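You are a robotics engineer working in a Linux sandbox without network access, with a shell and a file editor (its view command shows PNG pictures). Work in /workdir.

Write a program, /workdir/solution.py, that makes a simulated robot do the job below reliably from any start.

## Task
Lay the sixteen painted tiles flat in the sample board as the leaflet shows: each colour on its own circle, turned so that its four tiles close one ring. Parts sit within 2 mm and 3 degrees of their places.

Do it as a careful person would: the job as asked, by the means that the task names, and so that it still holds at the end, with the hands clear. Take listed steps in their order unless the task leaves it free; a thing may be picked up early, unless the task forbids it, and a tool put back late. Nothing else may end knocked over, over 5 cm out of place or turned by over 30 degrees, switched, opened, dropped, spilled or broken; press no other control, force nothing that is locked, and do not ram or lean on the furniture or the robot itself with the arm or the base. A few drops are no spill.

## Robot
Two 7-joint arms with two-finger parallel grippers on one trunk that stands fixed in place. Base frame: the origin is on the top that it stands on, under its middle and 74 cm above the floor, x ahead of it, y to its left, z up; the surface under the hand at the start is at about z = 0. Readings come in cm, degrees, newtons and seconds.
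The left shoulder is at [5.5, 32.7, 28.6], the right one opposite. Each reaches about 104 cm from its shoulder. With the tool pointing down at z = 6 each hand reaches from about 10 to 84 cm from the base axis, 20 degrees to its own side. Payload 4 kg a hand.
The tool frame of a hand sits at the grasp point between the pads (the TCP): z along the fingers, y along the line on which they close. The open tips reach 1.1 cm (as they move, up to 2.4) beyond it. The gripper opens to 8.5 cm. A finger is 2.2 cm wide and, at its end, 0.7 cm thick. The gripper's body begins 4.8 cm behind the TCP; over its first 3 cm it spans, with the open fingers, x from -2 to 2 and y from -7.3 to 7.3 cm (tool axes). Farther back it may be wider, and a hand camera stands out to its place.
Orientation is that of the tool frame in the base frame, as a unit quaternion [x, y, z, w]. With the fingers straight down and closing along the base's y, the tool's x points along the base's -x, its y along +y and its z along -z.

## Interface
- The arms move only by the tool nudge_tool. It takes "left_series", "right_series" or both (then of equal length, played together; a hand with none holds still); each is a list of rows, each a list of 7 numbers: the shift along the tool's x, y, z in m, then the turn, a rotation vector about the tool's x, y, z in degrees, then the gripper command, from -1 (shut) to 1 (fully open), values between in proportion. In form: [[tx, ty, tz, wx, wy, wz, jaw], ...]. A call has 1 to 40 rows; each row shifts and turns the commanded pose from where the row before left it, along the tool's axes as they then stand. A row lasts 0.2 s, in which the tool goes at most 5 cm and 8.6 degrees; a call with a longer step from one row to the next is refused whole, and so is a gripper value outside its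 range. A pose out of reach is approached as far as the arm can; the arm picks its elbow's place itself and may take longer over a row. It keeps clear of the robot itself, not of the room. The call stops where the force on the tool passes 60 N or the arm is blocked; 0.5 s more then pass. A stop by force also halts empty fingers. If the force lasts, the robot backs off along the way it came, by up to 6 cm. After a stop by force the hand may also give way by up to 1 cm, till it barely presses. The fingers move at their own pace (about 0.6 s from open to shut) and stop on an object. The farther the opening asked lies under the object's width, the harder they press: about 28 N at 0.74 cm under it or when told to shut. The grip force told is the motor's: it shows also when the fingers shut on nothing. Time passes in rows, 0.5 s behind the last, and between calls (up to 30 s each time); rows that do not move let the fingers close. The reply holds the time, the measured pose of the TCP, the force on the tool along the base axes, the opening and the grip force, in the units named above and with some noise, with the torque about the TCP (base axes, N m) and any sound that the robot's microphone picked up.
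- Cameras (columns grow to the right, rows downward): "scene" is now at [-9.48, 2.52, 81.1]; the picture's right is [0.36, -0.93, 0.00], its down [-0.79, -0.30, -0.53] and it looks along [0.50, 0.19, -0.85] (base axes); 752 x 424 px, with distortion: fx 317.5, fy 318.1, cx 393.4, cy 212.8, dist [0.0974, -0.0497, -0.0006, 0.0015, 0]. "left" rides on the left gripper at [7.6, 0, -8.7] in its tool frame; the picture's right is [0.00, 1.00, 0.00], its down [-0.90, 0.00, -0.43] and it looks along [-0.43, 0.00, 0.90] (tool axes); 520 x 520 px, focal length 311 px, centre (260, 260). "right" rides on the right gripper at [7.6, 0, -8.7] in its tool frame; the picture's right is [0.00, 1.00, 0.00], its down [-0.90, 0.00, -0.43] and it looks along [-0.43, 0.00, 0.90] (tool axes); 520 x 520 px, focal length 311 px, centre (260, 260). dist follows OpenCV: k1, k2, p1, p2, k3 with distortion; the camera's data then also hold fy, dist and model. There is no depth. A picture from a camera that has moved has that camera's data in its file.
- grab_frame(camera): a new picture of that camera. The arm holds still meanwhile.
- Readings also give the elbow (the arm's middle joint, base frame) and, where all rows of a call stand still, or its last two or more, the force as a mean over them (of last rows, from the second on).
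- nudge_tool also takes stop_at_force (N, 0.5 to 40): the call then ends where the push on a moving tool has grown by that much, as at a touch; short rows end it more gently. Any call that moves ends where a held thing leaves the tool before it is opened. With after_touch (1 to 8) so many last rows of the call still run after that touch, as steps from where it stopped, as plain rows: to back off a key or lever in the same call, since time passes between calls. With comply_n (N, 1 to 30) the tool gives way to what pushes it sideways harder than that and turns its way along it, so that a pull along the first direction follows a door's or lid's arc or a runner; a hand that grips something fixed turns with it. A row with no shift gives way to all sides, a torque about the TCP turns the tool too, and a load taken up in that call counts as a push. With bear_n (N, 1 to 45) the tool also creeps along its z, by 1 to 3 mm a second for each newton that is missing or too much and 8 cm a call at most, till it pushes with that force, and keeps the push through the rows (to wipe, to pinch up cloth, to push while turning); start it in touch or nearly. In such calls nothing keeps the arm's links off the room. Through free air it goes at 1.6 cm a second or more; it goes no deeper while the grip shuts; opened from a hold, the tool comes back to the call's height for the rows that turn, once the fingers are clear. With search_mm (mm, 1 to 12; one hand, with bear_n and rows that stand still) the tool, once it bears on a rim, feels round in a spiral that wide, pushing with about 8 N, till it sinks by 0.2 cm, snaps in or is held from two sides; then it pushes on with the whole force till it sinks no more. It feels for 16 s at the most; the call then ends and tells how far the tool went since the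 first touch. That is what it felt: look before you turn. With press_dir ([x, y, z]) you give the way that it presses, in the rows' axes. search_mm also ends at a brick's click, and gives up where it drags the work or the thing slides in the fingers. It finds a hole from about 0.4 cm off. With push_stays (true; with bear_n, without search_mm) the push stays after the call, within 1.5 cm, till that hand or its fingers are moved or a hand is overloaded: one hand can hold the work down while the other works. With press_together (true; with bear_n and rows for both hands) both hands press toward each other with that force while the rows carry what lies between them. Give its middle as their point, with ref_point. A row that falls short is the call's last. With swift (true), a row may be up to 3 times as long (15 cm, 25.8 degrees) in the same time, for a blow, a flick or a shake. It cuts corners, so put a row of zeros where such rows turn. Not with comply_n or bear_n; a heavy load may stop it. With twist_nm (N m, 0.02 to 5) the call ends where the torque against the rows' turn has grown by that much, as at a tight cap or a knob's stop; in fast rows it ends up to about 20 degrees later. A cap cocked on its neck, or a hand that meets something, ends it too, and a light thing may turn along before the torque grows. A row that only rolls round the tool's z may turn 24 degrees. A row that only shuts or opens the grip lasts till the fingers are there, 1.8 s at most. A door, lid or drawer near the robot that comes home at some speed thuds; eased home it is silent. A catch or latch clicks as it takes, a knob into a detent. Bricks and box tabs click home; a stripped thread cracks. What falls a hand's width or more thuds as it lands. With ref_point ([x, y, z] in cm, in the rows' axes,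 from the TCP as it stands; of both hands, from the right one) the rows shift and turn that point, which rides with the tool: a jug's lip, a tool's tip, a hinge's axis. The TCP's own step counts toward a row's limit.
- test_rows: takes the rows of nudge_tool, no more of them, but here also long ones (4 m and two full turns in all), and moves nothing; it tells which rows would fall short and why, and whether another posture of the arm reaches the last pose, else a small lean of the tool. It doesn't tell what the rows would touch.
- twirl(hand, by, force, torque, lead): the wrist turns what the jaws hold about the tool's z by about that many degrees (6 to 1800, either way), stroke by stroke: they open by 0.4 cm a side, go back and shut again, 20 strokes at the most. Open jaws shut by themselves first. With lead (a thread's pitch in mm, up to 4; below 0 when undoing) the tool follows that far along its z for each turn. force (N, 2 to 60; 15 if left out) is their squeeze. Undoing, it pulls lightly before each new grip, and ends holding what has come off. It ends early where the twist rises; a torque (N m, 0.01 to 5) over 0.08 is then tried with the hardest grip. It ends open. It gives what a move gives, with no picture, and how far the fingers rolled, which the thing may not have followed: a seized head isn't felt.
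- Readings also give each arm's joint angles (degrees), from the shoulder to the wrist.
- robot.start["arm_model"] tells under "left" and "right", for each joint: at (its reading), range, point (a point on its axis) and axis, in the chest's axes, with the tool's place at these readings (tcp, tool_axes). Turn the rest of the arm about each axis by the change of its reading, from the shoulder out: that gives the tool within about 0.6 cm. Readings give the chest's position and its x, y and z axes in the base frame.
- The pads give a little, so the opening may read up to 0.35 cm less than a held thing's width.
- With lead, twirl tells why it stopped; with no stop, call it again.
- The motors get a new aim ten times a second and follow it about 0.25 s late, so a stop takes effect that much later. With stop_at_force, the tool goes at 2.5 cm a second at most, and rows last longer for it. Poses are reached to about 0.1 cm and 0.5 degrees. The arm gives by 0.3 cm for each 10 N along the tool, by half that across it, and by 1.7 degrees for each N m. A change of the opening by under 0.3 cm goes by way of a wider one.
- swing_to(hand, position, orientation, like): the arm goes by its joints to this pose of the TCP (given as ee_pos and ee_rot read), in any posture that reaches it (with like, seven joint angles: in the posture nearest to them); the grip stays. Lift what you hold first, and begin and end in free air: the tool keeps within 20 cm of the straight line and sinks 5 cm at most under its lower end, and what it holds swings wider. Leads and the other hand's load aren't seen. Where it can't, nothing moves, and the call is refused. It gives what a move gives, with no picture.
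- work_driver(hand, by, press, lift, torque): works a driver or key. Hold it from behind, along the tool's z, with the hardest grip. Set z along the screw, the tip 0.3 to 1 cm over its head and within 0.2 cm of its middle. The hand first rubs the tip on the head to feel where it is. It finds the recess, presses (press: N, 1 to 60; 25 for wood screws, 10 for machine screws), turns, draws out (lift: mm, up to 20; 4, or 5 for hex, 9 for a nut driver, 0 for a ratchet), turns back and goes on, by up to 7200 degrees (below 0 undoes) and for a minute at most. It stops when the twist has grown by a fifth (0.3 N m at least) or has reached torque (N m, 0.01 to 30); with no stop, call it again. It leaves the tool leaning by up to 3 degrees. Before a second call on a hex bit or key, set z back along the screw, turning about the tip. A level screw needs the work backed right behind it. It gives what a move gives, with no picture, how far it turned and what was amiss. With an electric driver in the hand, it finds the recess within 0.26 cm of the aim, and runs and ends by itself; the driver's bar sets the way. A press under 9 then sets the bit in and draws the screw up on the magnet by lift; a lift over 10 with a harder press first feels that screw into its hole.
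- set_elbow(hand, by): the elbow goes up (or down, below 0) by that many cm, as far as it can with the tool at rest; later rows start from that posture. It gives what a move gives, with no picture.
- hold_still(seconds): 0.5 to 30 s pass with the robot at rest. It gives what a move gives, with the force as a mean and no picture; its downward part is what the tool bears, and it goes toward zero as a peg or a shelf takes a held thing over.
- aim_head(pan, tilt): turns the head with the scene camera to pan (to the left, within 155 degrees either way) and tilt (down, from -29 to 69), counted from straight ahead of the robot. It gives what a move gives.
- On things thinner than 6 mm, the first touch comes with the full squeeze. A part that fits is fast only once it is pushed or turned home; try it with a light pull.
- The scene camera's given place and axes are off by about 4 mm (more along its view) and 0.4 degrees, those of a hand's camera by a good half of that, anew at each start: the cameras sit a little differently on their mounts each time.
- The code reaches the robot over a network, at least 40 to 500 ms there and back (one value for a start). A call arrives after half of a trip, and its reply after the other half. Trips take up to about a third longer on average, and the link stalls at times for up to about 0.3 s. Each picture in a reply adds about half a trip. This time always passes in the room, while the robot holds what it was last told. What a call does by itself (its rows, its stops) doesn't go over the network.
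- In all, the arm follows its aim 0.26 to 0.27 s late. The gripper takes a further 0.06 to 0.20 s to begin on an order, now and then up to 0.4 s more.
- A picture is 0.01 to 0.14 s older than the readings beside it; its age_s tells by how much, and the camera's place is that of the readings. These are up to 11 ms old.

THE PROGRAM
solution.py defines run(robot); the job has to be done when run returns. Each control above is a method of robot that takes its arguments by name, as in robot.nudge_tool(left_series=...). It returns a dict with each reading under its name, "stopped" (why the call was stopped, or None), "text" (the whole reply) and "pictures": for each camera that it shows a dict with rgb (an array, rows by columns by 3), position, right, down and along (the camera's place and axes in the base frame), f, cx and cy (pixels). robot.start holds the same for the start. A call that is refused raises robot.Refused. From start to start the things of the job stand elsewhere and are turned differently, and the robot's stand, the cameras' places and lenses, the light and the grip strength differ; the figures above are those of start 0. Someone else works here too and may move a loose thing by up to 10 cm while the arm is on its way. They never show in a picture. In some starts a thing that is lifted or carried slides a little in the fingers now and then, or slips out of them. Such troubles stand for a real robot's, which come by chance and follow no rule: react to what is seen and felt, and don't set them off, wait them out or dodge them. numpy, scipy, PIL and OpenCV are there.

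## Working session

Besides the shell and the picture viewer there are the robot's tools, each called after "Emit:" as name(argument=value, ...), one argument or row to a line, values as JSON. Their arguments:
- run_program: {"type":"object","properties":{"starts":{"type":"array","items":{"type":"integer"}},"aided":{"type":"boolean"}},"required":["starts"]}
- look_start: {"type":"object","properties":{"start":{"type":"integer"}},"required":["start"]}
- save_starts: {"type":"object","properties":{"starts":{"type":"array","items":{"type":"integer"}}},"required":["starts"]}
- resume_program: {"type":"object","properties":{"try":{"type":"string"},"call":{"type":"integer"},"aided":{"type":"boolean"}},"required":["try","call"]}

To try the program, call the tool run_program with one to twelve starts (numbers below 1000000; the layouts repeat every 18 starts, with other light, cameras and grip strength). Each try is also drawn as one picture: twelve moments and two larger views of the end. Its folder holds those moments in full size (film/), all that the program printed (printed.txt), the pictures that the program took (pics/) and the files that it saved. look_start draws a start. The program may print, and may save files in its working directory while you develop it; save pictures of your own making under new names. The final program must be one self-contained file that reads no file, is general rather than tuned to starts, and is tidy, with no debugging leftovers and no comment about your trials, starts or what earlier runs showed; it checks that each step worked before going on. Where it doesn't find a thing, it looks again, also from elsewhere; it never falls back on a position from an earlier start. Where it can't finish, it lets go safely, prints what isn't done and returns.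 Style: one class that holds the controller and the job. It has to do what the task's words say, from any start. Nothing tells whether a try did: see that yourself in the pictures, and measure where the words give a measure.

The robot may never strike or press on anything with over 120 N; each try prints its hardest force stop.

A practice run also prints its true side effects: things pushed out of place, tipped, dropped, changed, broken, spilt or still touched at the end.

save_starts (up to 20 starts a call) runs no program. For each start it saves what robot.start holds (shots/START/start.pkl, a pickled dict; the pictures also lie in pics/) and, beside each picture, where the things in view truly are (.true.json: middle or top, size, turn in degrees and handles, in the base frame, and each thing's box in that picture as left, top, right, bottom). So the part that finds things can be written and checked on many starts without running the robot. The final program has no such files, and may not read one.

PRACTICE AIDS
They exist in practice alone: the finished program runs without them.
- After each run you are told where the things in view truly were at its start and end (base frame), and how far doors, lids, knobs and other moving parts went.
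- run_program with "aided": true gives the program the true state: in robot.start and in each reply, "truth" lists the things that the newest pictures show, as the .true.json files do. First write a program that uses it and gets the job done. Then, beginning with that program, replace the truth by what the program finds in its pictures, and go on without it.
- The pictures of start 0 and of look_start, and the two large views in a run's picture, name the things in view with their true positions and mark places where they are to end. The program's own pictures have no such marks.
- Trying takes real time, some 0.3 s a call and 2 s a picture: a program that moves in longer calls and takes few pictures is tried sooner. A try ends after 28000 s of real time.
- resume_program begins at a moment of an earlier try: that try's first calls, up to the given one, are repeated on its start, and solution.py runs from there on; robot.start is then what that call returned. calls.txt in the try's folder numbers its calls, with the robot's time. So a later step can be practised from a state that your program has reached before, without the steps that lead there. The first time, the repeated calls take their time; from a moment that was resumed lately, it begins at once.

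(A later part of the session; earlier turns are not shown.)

```bash
cd /workdir/dev; cat p3_move.py p5_plan.py p6_look.py
```

```text
    # ------------------------------------------------------------------ moving

    def posture(self, arm):
        return np.array(self.now[arm.name + "_joint angles"])

    def tool_pose(self, arm):
        pose = frame(*self.now[arm.name + "_ee_pos"])
        pose[:3, :3] = Rotation.from_quat(self.now[arm.name + "_ee_rot"]).as_matrix()
        return pose

    def command(self, name, aim, **arguments):
        """Move the working arm; return why it was stopped, if it was."""
        self.now = getattr(self.robot, name)(**arguments)
        reached = self.tool_pose(self.arm)
        distance, angle = gap(aim, reached)
        self.arm.aim = reached if self.now["stopped"] or distance > 0.6 or angle > 2 else aim
        self.arm.parked = False
        if self.held and self.arm.opening == SHUT and not self.holding():
            return "the tile is not in the fingers"
        if not self.now["stopped"] and (distance > 1.5 or angle > 5):
            self.arm.shunned.append(reached)
            return "it fell short"
        return self.now["stopped"]

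    def holding(self):
        return self.now[self.arm.name + "_grip_width"] > TILE_WIDTH - 1

    @staticmethod
    def path(start, end, stride=3.0):
        """Poses along the straight way to end, one for each row."""
        step, shift = step_between(start, end), end[:3, 3] - start[:3, 3]
        count = int(max(norm(shift) / stride, norm(step[3:]) / 7)) + 1
        return [frame(*shift * share) @ start @ motion(np.r_[0, 0, 0, step[3:] * share])
                for share in np.arange(1, count + 1) / count]

    def rows(self, start, path):
        jaw = self.arm.opening / 4.25 - 1
        return [[*(step_between(a, b) / [100, 100, 100, 1, 1, 1]).tolist(), min(jaw, 1.0)]
                for a, b in zip([start, *path], path)]

    def glide(self, path, **options):
        """Lead the tool through these poses; return why it was stopped, if it was."""
        for first in range(0, len(path), 40):
            part = path[first:first + 40]
            stop = self.command("nudge_tool", part[-1], **options,
                                **{self.arm.name + "_series": self.rows(self.arm.aim, part)})
            if stop:
                return stop
        return None

    def can_glide(self, path):
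        """Ask the robot whether it can lead the tool through these poses."""
        reply = self.robot.test_rows(**{self.arm.name + "_series": self.rows(self.arm.aim, path[:40])})
        short = re.search(r"fall short: rows? (\d+)", reply["text"])
        if short:
            self.arm.shunned.append(path[int(short[1]) - 1])
        return not short

    def lift(self, height):
        return self.glide(self.path(self.arm.aim, raised(self.arm.aim, height), 1.5))

    def set_opening(self, opening):
        before, self.arm.opening = self.arm.opening, opening
        return self.glide([self.arm.aim] * 3 * (opening != before))

    def swing(self, tool, posture):
        """Go by the joints to a pose of the tool; tell whether the robot took the order."""
        try:
            stop = self.command("swing_to", tool, hand=self.arm.name, position=tool[:3, 3].tolist(),
                                orientation=Rotation.from_matrix(tool[:3, :3]).as_quat().tolist(),
                                like=posture.tolist())
        except self.robot.Refused:
            return False
        if stop:
            raise RuntimeError(f"the {self.arm.name} arm was stopped: {stop}")
        return True

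    def step_to(self, tool):
        """Go a short way, if possible by a swing, which ends more exactly than rows do."""
        posture = self.converge(self.arm, self.posture(self.arm)[None], tool, 4)[0][0]
        if not self.swing(tool, posture) and (stop := self.glide(self.path(self.arm.aim, tool, 0.5) + [tool] * 2)):
            raise RuntimeError(f"the {self.arm.name} arm was stopped: {stop}")

    def swing_straight(self, goal, splits=4):
        """Swing to a posture, in halves where one swing strays or is refused; tell whether it got there."""
        course = np.linspace(self.posture(self.arm), goal, 21)
        tools = self.tools(self.arm, course)
        places = tools[:, :3, 3]
        stray = norm(places - np.linspace(places[0], places[-1], 21), axis=1).max()
        if stray < 15 and places[:, 2].min() > places[[0, -1], 2].min() - 3 and self.swing(tools[-1], goal):
            return abs(self.posture(self.arm) - goal).max() < 15
        if splits:
            return self.swing_straight(course[10], splits - 1) and self.swing_straight(goal, splits - 1)
        self.arm.shunned.append(tools[-1])
        return False

    def travel(self, goal):
        """Bring the working arm through free air to a posture; tell whether it got there."""
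        for _ in range(4):
            route = self.route(self.arm, goal)
            if route is not None and all(map(self.swing_straight, route)):
                return True
        self.arm.shunned.append(self.tools(self.arm, goal[None])[0])
        return False

    def park(self):
        if not self.arm.parked and not self.travel(self.park_posture(self.arm)):
            self.arm.shunned.clear()
            raise RuntimeError(f"the {self.arm.name} arm found no free way up")
        self.arm.parked = True

    def work_with(self, arm):
        if arm is not self.arm:
            self.park()
            self.arm = arm


    # ------------------------------------------------------------------ planning a tile's move

    @staticmethod
    def grip(quarter, lean, depth, shift=0.0):
        """The tool's pose in the frame of a tile that it holds.  It leans with its camera on top."""
        tool = frame(pitch=lean) @ DOWN
        corners = apply(tool, lattice([-1.1, 1.1], [0], [np.interp(TILE_WIDTH, *TIP_REACH)]))
        bite = np.interp(lean, [-28, 28], corners[::-1, 0])
        return frame(yaw=90 * quarter) @ frame(shift - bite, 0, -depth - corners[:, 2].min()) @ tool

    @staticmethod
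    def backed_off(tool):
        """Where the hand comes from and goes back to, and from where it sees the tile."""
        return raised(tool @ frame(z=-4), 3.5)

    def laid(self):
        return [self.board @ cell.pose for cell in self.cells if cell.filled]

    def empty_cells(self, colour=None):
        return [cell for cell in self.cells if not cell.filled and colour in (None, cell.colour)]

    def next_cells(self, colour):
        """The cells to fill next.  The second tile goes beside the first, so that only the last is boxed in."""
        empty = self.empty_cells(colour)
        if len(empty) != 3:
            return empty
        first = next(cell for cell in self.cells if cell.filled and cell.colour == colour)
        return [cell for cell in empty if gap(first.pose, cell.pose)[1] < 135]

    def carry_path(self, take, grip, goal):
        """The tool's low way from taking a tile to holding it over its goal."""
        lifted = raised(take, max(2.0, CARRY_Z - (take @ inv(grip))[2, 3]))
        return self.path(take, lifted, 1.2) + self.path(lifted, raised(goal, CARRY_Z - goal[2, 3]) @ grip)

    def plan_move(self, move):
        """Complete a move with the posture to begin it in; tell whether there is one."""
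        arm, take, give = move.arm, move.tile.pose @ move.skew @ move.grip, move.goal @ move.grip
        carry = self.carry_path(take, move.grip, move.goal)
        face = apply(inv(move.grip), lattice([-2.5, 0, 2.5], [-2.5, 0, 2.5], [0]).reshape(-1, 3))
        room = self.free_distance(arm, np.array([apply(tool, face) for tool in carry])).min(1)
        if room.min() < min(MARGIN, room[0] - 0.1):
            return False
        starts = self.clear_postures(arm, self.backed_off(take))[0]
        if not len(starts) or not len(self.clear_postures(arm, self.backed_off(give))[0]):
            return False
        course, able = self.follow(arm, starts, self.path(self.backed_off(take), take) + carry + [give]
                                   + self.path(give, self.backed_off(give)))
        course = course[able]
        room = self.clearance(arm, course.reshape(-1, 7), working=True).reshape(course.shape[:2]).min(1)
        room = np.minimum(room, self.joint_room(arm, course).min(1) / 5)
        if not (room > MARGIN).any():
            return False
        costs = np.where(room > MARGIN, self.effort(arm, course[:, 0]) + 20 / room.clip(MARGIN, 4), np.inf)
        move.posture, move.cost = course[costs.argmin(), 0], move.cost + costs.min()
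        return True

    def takeable(self, arm, tile, takes, openings):
        """The indices of those tool poses at which the arm can take the tile."""
        others = self.laid() + [other.pose for other in self.tiles if other is not tile]
        return [i for i in np.unique(self.clear_postures(arm, takes, working=True)[1])
                if self.finger_room(takes[i], openings[i], others) > 0.05]

    def plan_laying(self, tiles, choices=4):
        """The best of some moves that bring one of these tiles straight into a cell, or None."""
        ways, moves = list(product(range(4), (0, 15, -15, 30))), []
        for tile in tiles:
            depth = PLAIN if tile.pose[2, 3] < FLOOR_Z else SHALLOW
            takes = [tile.pose @ self.grip(*way, depth) for way in ways]
            for i, cell in product(self.takeable(self.layer, tile, takes, [OPEN] * len(ways)),
                                   self.next_cells(tile.colour)):
                goal = self.board @ cell.pose
                boxed_in = self.finger_room(goal @ self.grip(*ways[i], PLAIN), OPEN, self.laid()) < -0.2
                cost = 100 * boxed_in + abs(ways[i][1]) + gap(tile.pose, goal)[1] / 30
                moves.append(Record(arm=self.layer, tile=tile, cell=cell, goal=goal, skew=np.eye(4), opening=OPEN,
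                                    grip=self.grip(*ways[i], SHALLOW if boxed_in else depth), cost=cost))
        moves.sort(key=lambda move: move.cost)
        return min(islice(filter(self.plan_move, moves), choices), key=lambda move: move.cost, default=None)

    def free_places(self, tile):
        """Some places, nearest first, where a tile is out of the way and easy to take again."""
        spots = self.spots[np.argsort(norm(self.spots - tile.pose[:3, 3], axis=1))]
        reach = norm((spots - self.layer.shoulder)[:, :2], axis=1)
        free = (self.on_table(spots, 6) & (self.board_distance(spots) > 5.5) & (reach > 28) & (reach < 68)
                & (self.free_distance(self.layer, spots) > 8))
        for other in self.tiles:
            free &= (norm(spots - other.pose[:3, 3], axis=1) > 8.5) | (other is tile)
        places = []
        for spot in spots[free]:
            if all(norm(spot - place) > 7 for place in places):
                places.append(spot)
        return places[:12]

    def plan_fetching(self, tiles):
        """A move that brings one of these tiles to where it can be laid from, or None."""
        ways, moves = list(product(range(4), (0, 15, -15, 30, -30, 45, 55, 63), (0, 1.2), (0, 14, -14, 26, -26))), []
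        for tile, arm in product(tiles, self.arms):
            grips = [self.grip(quarter, lean, DEEP if tile.pose[2, 3] < FLOOR_Z else SHALLOW, shift)
                     for quarter, lean, shift, _ in ways]
            takes = [tile.pose @ frame(yaw=way[3]) @ grip for way, grip in zip(ways, grips)]
            openings, places = [WIDE if way[3] else OPEN for way in ways], self.free_places(tile)
            for i in self.takeable(arm, tile, takes, openings):
                _, lean, shift, skew = ways[i]
                cost = abs(lean) + 10 * shift + 4 * abs(skew) + 20 * (arm is not self.arm)
                moves += [Record(arm=arm, tile=tile, cell=None, grip=grips[i], skew=frame(yaw=skew), opening=openings[i],
                                 goal=frame(*place, yaw_of(tile.pose) + skew + turn), cost=cost + 6 * rank + abs(turn) / 4)
                          for (rank, place), turn in product(enumerate(places), (0, 35, -35, 80, -80))]
        moves.sort(key=lambda move: move.cost)
        for move in filter(self.plan_move, moves[:2500]):
            move.tile.pose, now = move.goal, move.tile.pose
            onward = self.plan_laying([move.tile], choices=1)
            move.tile.pose = now
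            if onward:
                return move
        return None

    def plan_next(self, colour):
        """A move that helps to lay this colour, or None.  Tiles that lie on other things go first."""
        wanted = [tile for tile in self.tiles if tile.colour == colour]
        on_top = [tile for tile in self.tiles if tile.pose[2, 3] > TILE_HEIGHT + 0.3]
        in_the_way = [other for other in self.tiles
                      if other.colour != colour and any(gap(other.pose, tile.pose)[0] < 8 for tile in wanted)]
        for tiles in (on_top, wanted, in_the_way):
            move = self.plan_laying([tile for tile in tiles if tile.colour == colour]) or self.plan_fetching(tiles)
            if move:
                return move
        return None

    # ------------------------------------------------------------------ keeping track of things

    def take_stock(self):
        """With the arms out of the way, find the board and the leaflet, and where tiles may lie."""
        for arm in sorted(self.arms, key=lambda arm: arm is not self.arm):
            self.work_with(arm)
            self.park()
        views = []
        for pan, tilt in ((0, 62), (30, 55), (-30, 55)):
            self.now = self.robot.aim_head(pan=pan, tilt=tilt)
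            views.append(self.photo())
            self.find_table(views)
            board = self.find_board_from_afar(views[-1])
            if board is not None:
                self.board = board
                self.find_leaflet(views[-1])
                if self.leaflet is not None:
                    break
        else:
            raise RuntimeError("the board or the leaflet is not in sight")

        points = self.table_plan(TILE_HEIGHT)
        known = self.sample(views[-1], self.mask(views[-1], board=True), points)
        other = np.uint8(known * (self.sample(views[-1], self.table_share(views[-1]), points) < 0.5))
        doubt = 0.002 + 0.03 * (1 - known) * (self.board_distance(points) > 0) + blurred(cv2.erode(other, np.ones((5, 5))), 1)
        room = self.on_table(points, 2.5) & (self.leaflet_distance(points) > 2)
        self.spots, self.doubt = (grid[::4, ::4][room[::4, ::4]] for grid in (points, doubt))
        self.tiles = []
        self.layer = self.layer or max(self.arms, key=self.ease_of_laying)
        self.measure_board()

    def ease_of_laying(self, arm):
        tools = [self.board @ frame(*1.4 * pane, FLOOR_Z + TILE_HEIGHT) @ self.grip(quarter, 0, PLAIN)
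                 for pane, quarter in product(PANES, range(4))]
        return np.bincount(self.clear_postures(arm, tools, working=True)[1] // 4, minlength=4).min()

    @staticmethod
    def viewpoint(arm, target, yaw, lean, distance):
        """The tool's pose at which its camera looks at the target."""
        camera = frame(yaw=yaw, pitch=lean) @ DOWN @ arm.mount
        camera[:3, 3] = target - distance * camera[:3, 2]
        return camera @ inv(arm.mount)

    def look_from(self, arm, tools):
        """Take a picture with the tool at the handiest of these poses; None if none is in reach."""
        postures = self.clear_postures(arm, tools)[0]
        if not len(postures):
            return None
        self.work_with(arm)
        costs = self.effort(arm, postures) + 20 / self.clearance(arm, postures).clip(MARGIN, 5)
        return self.photo(arm) if self.travel(postures[costs.argmin()]) else None

    def measure_board(self):
        """Measure the board from far, near and several sides, which also tells how the camera sits."""
        arm, views = self.layer, []
        for lean, distance in ((25, 30), (0, 20), (40, 20), (10, 27)):
            tools = [self.viewpoint(arm, self.board[:3, 3], yaw, lean, distance) for yaw in range(0, 360, 10)]
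            view = self.look_from(arm, [tool for tool in tools if all(gap(tool, seen.tool)[1] > 55 for seen in views)])
            if view:
                views.append(view)
        if not views:
            raise RuntimeError("the board is out of reach")
        before, (board, share) = arm.mount_error, self.fit_board(views, self.board, (2.0, 1.0, 0.6))
        board, share = self.fit_board(views, board, (0.6, 0.4, 0.25, 0.25), arm)
        if share < 0.7:
            arm.mount_error = before
            raise RuntimeError("the board is not where it seemed to be")
        self.board = board
        if not self.cells:
            self.read_circles(views[0])
        for view in views:
            self.notice(view)

    def covered(self, view):
        """The spots at which this view would show a tile well."""
        sights = self.spots - view.pose[:3, 3]
        corners = self.spots[:, None] + 3 * circle(range(0, 360, 45))
        return (self.sample(view, self.mask(view), corners).all(1)
                & (norm(sights, axis=1) < 46) & (norm(sights[:, :2], axis=1) < -1.1 * sights[:, 2]))

    def suspect(self, place, spread=7.0):
        """Note that a tile lies somewhere near a place."""
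        self.doubt += np.exp(-0.5 * (norm(self.spots - place, axis=1) / spread) ** 2) * 3 / spread ** 2

    def notice(self, view):
        """Bring what is known of the tiles up to date with a hand's view."""
        found, covered = self.find_tiles(view), self.covered(view)
        self.doubt[covered] *= np.where(self.board_distance(self.spots[covered]) < 4, 0.3, 0.03)
        for tile in list(self.tiles):
            place = tile.pose[:3, 3]
            again = [new for new in found if norm(new.pose[:3, 3] - place) < 2.5]
            if again and again[0].grain > 1.3 * tile.grain and near(again[0].pose, tile.pose, 0.8, 8):
                found = [new for new in found if new is not again[0]]
            elif again or covered[norm(self.spots - place, axis=1).argmin()]:
                self.forget(tile, spread=None if again else 5)
        for tile in found:
            cell = self.cell_under(tile)
            if cell and self.is_seated(tile, cell):
                cell.filled = True
            else:
                self.tiles.append(tile)
        self.note("tiles", len(self.tiles), "laid", len(self.laid()), [(t.colour, t.pose[:3, 3], yaw_of(t.pose), t.match) for t in found])

    def forget(self, tile, spread=None):
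        self.tiles = [other for other in self.tiles if other is not tile]
        if spread:
            self.suspect(tile.pose[:3, 3], spread)

    def cell_under(self, tile):
        """The empty cell of its colour that a tile lies in or nearly in, or None."""
        return next((cell for cell in self.empty_cells(tile.colour)
                     if near(self.board @ cell.pose, tile.pose, 1.2, 20)), None)

    def is_seated(self, tile, cell):
        """Whether a close view shows the tile flat in the cell.  One that was pressed home gets more slack."""
        error = step_between(self.board @ cell.pose, tile.pose)
        self.note("seat", error, tile.grain, tile.match)
        errors = norm(error[:2]) / 0.13, max(error[2] / 0.08, -error[2] / 0.16), norm(error[3:5]) / 1.6, abs(error[5]) / 1.8
        return tile.grain < 0.08 and max(errors) < 1 + 0.2 * min(cell.presses, 2)

    def look_around(self):
        """Take the picture that is likeliest to show a tile that is not yet known."""
        best, choice = 0, None
        targets = self.spots[self.random.choice(len(self.spots), 70, p=self.doubt / self.doubt.sum())]
        for arm in self.arms:
            tools = [self.viewpoint(arm, target, *self.random.uniform((0, 0, 26), (360, 65, 38))) for target in targets]
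            postures, index = self.clear_postures(arm, tools)
            for i in np.unique(index):
                view = self.view(self.robot.start["pictures"][arm.name], arm, tools[i])
                worth = self.doubt[self.covered(view)].sum() / (8 + self.effort(arm, postures[index == i]).min())
                if worth > best:
                    best, choice = worth, (arm, [tools[i]])
        if choice and (view := self.look_from(*choice)):
            self.notice(view)
        self.doubt = self.doubt * 0.9 + 0.1 * self.doubt.mean()

    def find_missing_tiles(self):
        for _ in range(14):
            colours = [tile.colour for tile in self.tiles]
            if all(colours.count(colour) >= len(self.empty_cells(colour)) for colour in INKS):
                break
            self.look_around()
```

```bash
cd /workdir/dev; cat p7_job.py; cat ed.py load.py t_cover.py fake.py
```

```text
    # ------------------------------------------------------------------ handling a tile

    def check_board(self, view):
        """Follow the board in a close view of it."""
        board, share = self.fit_board([view], self.board, (0.5, 0.25, 0.2))
        if share < 0.5:
            raise RuntimeError("the board has been moved")
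        self.board = board

    def approach(self, move):
        """Look at the move's tile from close by; tell whether the move can be made as the tile lies now."""
        self.work_with(move.arm)
        self.set_opening(move.opening)
        if not self.travel(move.posture):
            return False
        self.notice(self.photo(self.arm))
        move.tile = next((tile for tile in self.tiles
                          if tile.colour == move.tile.colour and near(tile.pose, move.tile.pose, 1.2, 8)), None)
        if not move.tile:
            return False
        take = move.tile.pose @ move.skew @ move.grip
        return (bool(self.takeable(self.arm, move.tile, [take], [move.opening]))
                and self.can_glide([take, *self.carry_path(take, move.grip, move.goal), move.goal @ move.grip]))

    def carry(self, move):
        """Take the tile and carry it to above its goal."""
        take = move.tile.pose @ move.skew @ move.grip
        path = self.carry_path(take, move.grip, move.goal)
        self.step_to(take)
        self.forget(move.tile, spread=2)
        self.held = Record(pose=inv(move.grip), path=path)
        stop = self.set_opening(SHUT) or self.glide(path + path[-1:] * 2)
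        if stop:
            raise RuntimeError(f"carrying the {move.tile.colour} tile was stopped: {stop}")

    def set_down(self, height):
        """Lower the held tile to the table, by feel over this last height."""
        onto_table = raised(self.arm.aim, TILE_HEIGHT - 0.2 - (self.arm.aim @ self.held.pose)[2, 3])
        if self.arm.aim[2, 3] > onto_table[2, 3] + height:
            self.glide(self.path(self.arm.aim, raised(onto_table, height), 1.0))
        self.glide(self.path(self.arm.aim, onto_table, 0.12), stop_at_force=4)

    def release(self):
        """Open the fingers and back off, straight up at first."""
        self.set_opening(WIDE if self.now[self.arm.name + "_grip_width"] > OPEN - 0.6 else OPEN)
        self.suspect((self.arm.aim @ self.held.pose)[:3, 3] * [1, 1, 0], 4)
        self.held, clear, away = None, raised(self.arm.aim, 1.5), self.backed_off(self.arm.aim)
        self.glide(self.path(self.arm.aim, clear, 0.8) + self.path(clear, away) + [away] * 2)

    def lay(self, cell):
        """Set the held tile into the cell, going by a picture that shows them both."""
        view = self.photo(self.arm)
        self.check_board(view)
        tile = self.fit_tile(view, view.tool @ self.held.pose, view.open)
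        if not tile:
            raise RuntimeError("the tile in the fingers is not to be made out")
        self.note("in hand", step_between(self.held.pose, inv(view.tool) @ tile.pose), tile.match, self.now[self.arm.name + "_grip_width"])
        self.held.pose = inv(view.tool) @ tile.pose
        seated = self.board @ cell.pose @ inv(self.held.pose)
        height = max(0.06, 0.08 - self.finger_room(seated, OPEN, self.laid()))
        self.step_to(raised(seated, max(height, FRAME_Z - FLOOR_Z) + 0.2))
        self.note("poised", step_between(self.board @ cell.pose, self.tool_pose(self.arm) @ self.held.pose))
        self.step_to(raised(seated, height))
        self.note("lowered", height, step_between(self.board @ cell.pose, self.tool_pose(self.arm) @ self.held.pose), self.now[self.arm.name + "_contact_force"])

    def press_home(self, tile):
        """Look closely at a tile that lies askew in its cell, and slide it in under the finger tips."""
        cell, reach = self.cell_under(tile), frame(z=-TIP_REACH[1][0])
        cell.presses += 1
        self.work_with(self.layer)
        self.set_opening(OPEN)
        view = self.look_from(self.arm, [frame(*tile.pose[:3, 3] + [0, 0, 6.5], yaw_of(self.board) + yaw) @ DOWN @ reach
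                                         for yaw in range(0, 360, 30)])
        if not view:
            return
        self.check_board(view)
        self.notice(view)
        tile = next((tile for tile in self.tiles if self.cell_under(tile) is cell), None)
        if not tile:
            return
        above, goal = self.arm.aim, self.board @ cell.pose
        touch = frame(*tile.pose[:3, 3], yaw_of(above @ DOWN)) @ DOWN @ reach
        turn = wrapped(yaw_of(goal) - yaw_of(tile.pose))
        home = frame(*goal[:2, 3], tile.pose[2, 3], yaw_of(above @ DOWN) + turn) @ DOWN @ reach
        self.set_opening(SHUT)
        self.step_to(raised(touch, 0.25))
        self.arm.aim = touch
        self.glide([touch] * 6 + self.path(touch, home, 0.1)
                   + [frame(*0.15 * point) @ home for point in circle(range(0, 361, 45))] + [home] * 2, bear_n=5)
        self.note("pressed", step_between(home, self.tool_pose(self.arm)), self.now[self.arm.name + "_contact_force"])
        self.forget(tile, spread=2)
        self.lift(1.5)
        self.arm.opening = OPEN
        self.glide(self.path(self.arm.aim, above) + [above] * 3)
        self.notice(self.photo(self.arm))

    def move_tile(self, move):
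        """Carry out a move, and look where the tile has ended up."""
        self.note("move", move.arm.name, move.tile.colour, move.tile.pose[:3, 3], yaw_of(move.tile.pose), "to", move.goal[:3, 3], "lean", tilt_of(move.grip), "skew", yaw_of(move.skew), move.cost, move.posture)
        if not self.approach(move):
            return
        try:
            self.carry(move)
            if move.cell:
                self.lay(move.cell)
            else:
                self.set_down(1.2)
        except RuntimeError:
            self.now = self.robot.hold_still(seconds=1)
            if not self.held or self.holding():
                raise
            print(f"The {move.tile.colour} tile is not in the fingers; looking for it.")
        self.release()
        self.notice(self.photo(self.arm))

    def let_go(self):
        """Bring a held tile back to where it was taken, and raise the hand."""
        if self.held:
            now = np.argmin([np.dot(gap(pose, self.arm.aim), (1, 0.3)) for pose in self.held.path])
            back = [pose for pose in self.held.path[now::-1] if (pose @ self.held.pose)[2, 3] > CARRY_Z - 0.7]
            if not (back and self.glide(self.path(self.arm.aim, back[0], 1.0) + back)) or self.holding():
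                self.set_down(CARRY_Z)
            self.release()
        elif self.arm.aim[2, 3] < 8:
            self.lift(7)

    # ------------------------------------------------------------------ the job

    def raise_hands(self):
        """Lift both hands straight up, clear of all that stands on the table."""
        for arm in self.arms:
            self.arm = arm
            self.lift(max(0.0, 46 - arm.aim[2, 3]))
        self.now = self.robot.aim_head(pan=0, tilt=62)
        self.find_table([self.photo()])

    def lay_colour(self, colour):
        for _ in range(30):
            self.find_missing_tiles()
            if not self.empty_cells(colour):
                return
            self.find_leaflet(self.photo())
            askew = [tile for tile in self.tiles
                     if tile.colour == colour and (cell := self.cell_under(tile)) and cell.presses < 4]
            if askew:
                self.press_home(askew[0])
            elif move := self.plan_next(colour):
                self.move_tile(move)
            else:
                for arm in self.arms:
                    arm.shunned.clear()
                raise RuntimeError(f"no {colour} tile is within sight and reach")
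        raise RuntimeError(f"the {colour} tiles do not go into place")

    def inspect(self, colour):
        """Look at a finished ring again; a tile that is not seen to be seated counts as loose."""
        cells = [cell for cell in self.cells if cell.colour == colour]
        middle = apply(self.board, np.mean([cell.pose[:3, 3] for cell in cells], 0))
        view = self.look_from(self.layer, [self.viewpoint(self.layer, middle, yaw, lean, 19)
                                           for yaw, lean in product(range(0, 360, 15), (10, 25))])
        if view:
            self.check_board(view)
            for cell in cells:
                cell.filled, cell.presses = False, min(cell.presses, 2)
            self.notice(view)
            for cell in self.empty_cells(colour):
                self.suspect((self.board @ cell.pose)[:3, 3], 2)

    def lay_all(self):
        self.take_stock()
        for colour in INKS:
            self.lay_colour(colour)
        for colour in INKS:
            self.inspect(colour)
            self.lay_colour(colour)
        self.park()

    def work(self):
        """Do the job; after any trouble let go, take stock afresh and go on from there."""
        for _ in range(ATTEMPTS):
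            try:
                self.let_go()
                if self.table is None:
                    self.raise_hands()
                self.lay_all()
                print("All sixteen tiles are laid.")
                return
            except (RuntimeError, self.robot.Refused) as trouble:
                print(f"Trouble: {trouble}.")
        with suppress(RuntimeError, self.robot.Refused):
            self.let_go()
            if self.table:
                self.park()
        missing = [f"{len(self.empty_cells(colour)) if self.cells else 4} {colour}" for colour in INKS]
        print(f"Not done; tiles that are not laid: {', '.join(missing)}.")


def run(robot):
    TileLayer(robot).work()
def sub(path, old, new):
    path='/workdir/dev/'+path; s=open(path).read(); assert s.count(old)==1,(path,old,s.count(old)); open(path,'w').write(s.replace(old,new))
def between(path,a,b,new):
    path='/workdir/dev/'+path; s=open(path).read(); i=s.index(a); j=s.index(b,i) if b else len(s); open(path,'w').write(s[:i]+new+s[j:])
import sys,pickle,json,time,glob; sys.path.insert(0,'/workdir/dev')
from main import *
np.set_printoptions(suppress=True,precision=2,linewidth=200)
def load(path,cls=TileLayer):
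    d=pickle.load(open(path,'rb')); L=cls(Record(start=d['start'])); L.now=d['now']
    for k in "table table_tint walls leaflet board cells tiles spots doubt".split(): setattr(L,k,d[k])
    for a,e in zip(L.arms,d['errs']):
        a.mount_error=e; a.aim=L.tool_pose(a)
        if a.name==d['layer']: L.layer=L.arm=a
    return L
def pic(L,path,width=5.0):
    p=json.load(open(path[:-4]+'.json')); p['rgb']=cv2.imread(path)[:,:,::-1].copy()
    arm=next((a for a in L.arms if a.name in path.split('/')[-1]),None)
    if arm:
        L.now=dict(L.now); L.now[arm.name+'_grip_width']=width
        for a in L.arms: L.now[a.name+'_joint angles']=L.park_posture(a)
    return L.view(p,arm)
from load import *
rng=np.random.default_rng(3)
for p in sys.argv[1:]:
    L=load(p); L.now=dict(L.now)
    for a in L.arms: L.now[a.name+'_joint angles']=L.park_posture(a)
    L.arm=L.layer; print(p,L.layer.name,L.board[:2,3],L.leaflet[:2,3],flush=True); fails=[]
    for x in np.arange(102,-12,-4.):
        row=''
        for y in np.arange(72,-48,-4.):
            s=np.array([x,y,0.9])+[*rng.uniform(-1,1,2),0]
            if not L.on_table(s,3.5) or norm(s-L.board[:3,3])>60 or L.board_distance(s)<4.2 or L.leaflet_distance(s)<3.7 or min(norm(s[:2]-c) for c in ([0,0],[5.5,32.7],[5.5,-32.7]))<8.6: row+='  '; continue
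            t=Record(pose=frame(*s,rng.uniform(0,360)),colour=rng.choice(list(INKS)),grain=.05,match=1); L.tiles=[t]
            m=L.plan_next(t.colour)
            row+=' '+('X' if m is None else '.' if m.cell else 'f' if m.arm is L.layer else 'o')
            if m is None: fails.append((*s[:2].round(1),round(yaw_of(t.pose)%90)))
        if row.strip(): print(f'{x:4.0f}',row,flush=True)
    print(np.array(fails).tolist(),flush=True)
"""kinematic stand-in for planning tests: python3 dev/fake.py survey.pkl ..."""
from load import *
import copy
class Refused(Exception): pass
class Fake:
    Refused=Refused
    def __init__(s,d):
        s.start=d['start']; s.d=d; s.K=TileLayer(Record(start=s.start)); s.now=dict(s.start); s.tiles=copy.deepcopy(d['tiles']); s.held=None
        s.arms={a.name:a for a in s.K.arms}; s.cmd={n:a.aim for n,a in s.arms.items()}; s.log=[]
    def setq(s,h,q):
        T=s.K.tools(s.arms[h],q[None])[0]; s.now=dict(s.now); s.now[h+'_joint angles']=q; s.now[h+'_ee_pos']=T[:3,3]; s.now[h+'_ee_rot']=Rotation.from_matrix(T[:3,:3]).as_quat()
        if s.held and s.held[0]==h: s.held[1].pose=T@s.held[2]
        return T
    def nudge_tool(s,left_series=None,right_series=None,stop_at_force=None):
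        h='left' if left_series else 'right'; rows=left_series or right_series; assert len(rows)<=40
        for r in rows:
            assert norm(r[:3])<=0.05 and norm(r[3:6])<=8.6 and abs(r[6])<=1,r
            s.cmd[h]=s.cmd[h]@motion(np.array(r[:6])*[100,100,100,1,1,1])
            q=s.K.converge(s.arms[h],np.array(s.now[h+'_joint angles'])[None],s.cmd[h],4)[0][0]; T=s.setq(h,q)
            w=4.25*(r[6]+1)
            if w<4 and not s.held:
                for t in s.tiles:
                    if norm(t.pose[:3,3]-apply(T,[0,0,1.8]))<2.6:
                        rel=inv(T)@t.pose; a=np.degrees(np.arctan2(rel[1,0],rel[1,1])); rel=rel@frame(yaw=-((a+45)%90-45)); s.held=(h,t,rel)
            if w>5.2 and s.held and s.held[0]==h:
                t=s.held[1]; t.pose=frame(*t.pose[:2,3],2.7 if t.pose[2,3]>2 else .9,yaw_of(t.pose)); s.held=None
            s.now[h+'_grip_width']=4.85 if s.held and s.held[0]==h else w
        s.now['clock']+=0.2*len(rows)+0.8; return s.now
    def swing_to(s,hand,position,orientation,like):
        s.now['clock']+=1.2+abs(np.array(like)-s.now[hand+'_joint angles']).max()/15
        s.cmd[hand]=s.setq(hand,np.array(like)); return s.now
    def test_rows(s,**k): return {'text':'every row is in reach'}
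    def hold_still(s,seconds): return s.now
    def aim_head(s,pan,tilt): return s.now
    def grab_frame(s,camera):
        p=dict(s.start['pictures'][camera])
        if camera!='scene':
            C=s.K.tools(s.arms[camera],np.array(s.now[camera+'_joint angles'])[None])[0]@s.arms[camera].mount
            p.update(position=C[:3,3],right=C[:3,0],down=C[:3,1],along=C[:3,2])
        else:
            C=frame(-9.5,0,81,0,62)@np.array([[0,0,1,0],[-1,0,0,0],[0,-1,0,0],[0,0,0,1.]]); p.update(position=C[:3,3],right=C[:3,0],down=C[:3,1],along=C[:3,2])
        return {'pictures':{camera:p}}
class T(TileLayer):
    quiet=True
    def note(s,*w):
        if w[0]=='move':
            s.robot.log.append((w[1],w[6][2]>2,round(w[8]),round(w[10])))
            if not s.quiet: print(round(s.now['clock']),round(time.time()-s.t0),*w)
    def find_table(s,v): s.table,s.walls=s.robot.d['table'],s.robot.d['walls']
    def find_board_from_afar(s,v): return s.robot.d['board']
    def find_leaflet(s,v): s.leaflet=s.robot.d['leaflet']
    def table_share(s,v):
        m=np.ones(v.open.shape,np.uint8)
        for t in s.robot.tiles: s.hide(v,t.pose,lattice([-2.5,2.5],[-2.5,2.5],[0]),m)
        return np.float32(m)
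    def fit_board(s,views,board,reaches,arm=None): return s.robot.d['board'],1
    def read_circles(s,v): s.cells=[Record(colour=c.colour,pose=c.pose,filled=False,presses=0) for c in s.robot.d['cells']]
    def seen(s,v,t): return Record(pose=t.pose.copy(),colour=t.colour,match=1,grain=norm(t.pose[:3,3]-v.pose[:3,3])/311)
    def fit_tile(s,v,pose,mask,level=False):
        t=min(s.robot.tiles,key=lambda t:gap(t.pose,pose)[0]); return s.seen(v,t) if gap(t.pose,pose)[0]<1 else None
    def find_tiles(s,v):
        m=s.mask(v); return [s.seen(v,t) for t in s.robot.tiles if norm(t.pose[:3,3]-v.pose[:3,3])<48 and s.sample(v,m,apply(t.pose,s.ornament.points)).mean()>0.8 and not any(near(t.pose,p,.7,15) for p in s.laid())]
if __name__=='__main__':
    for p in [a for a in sys.argv[1:] if a!='-v']:
        R=Fake(pickle.load(open(p,'rb'))); L=T(R); L.quiet='-v' not in sys.argv; L.t0=time.time(); L.work()
        print(p,L.layer.name,len(L.laid()),'laid; sim',round(R.now['clock']),'cpu',round(time.time()-L.t0),'leans',[m[2] for m in R.log if m[1] and m[2]],'fetches',[(m[0],m[2],m[3]) for m in R.log if not m[1]],flush=True)
```

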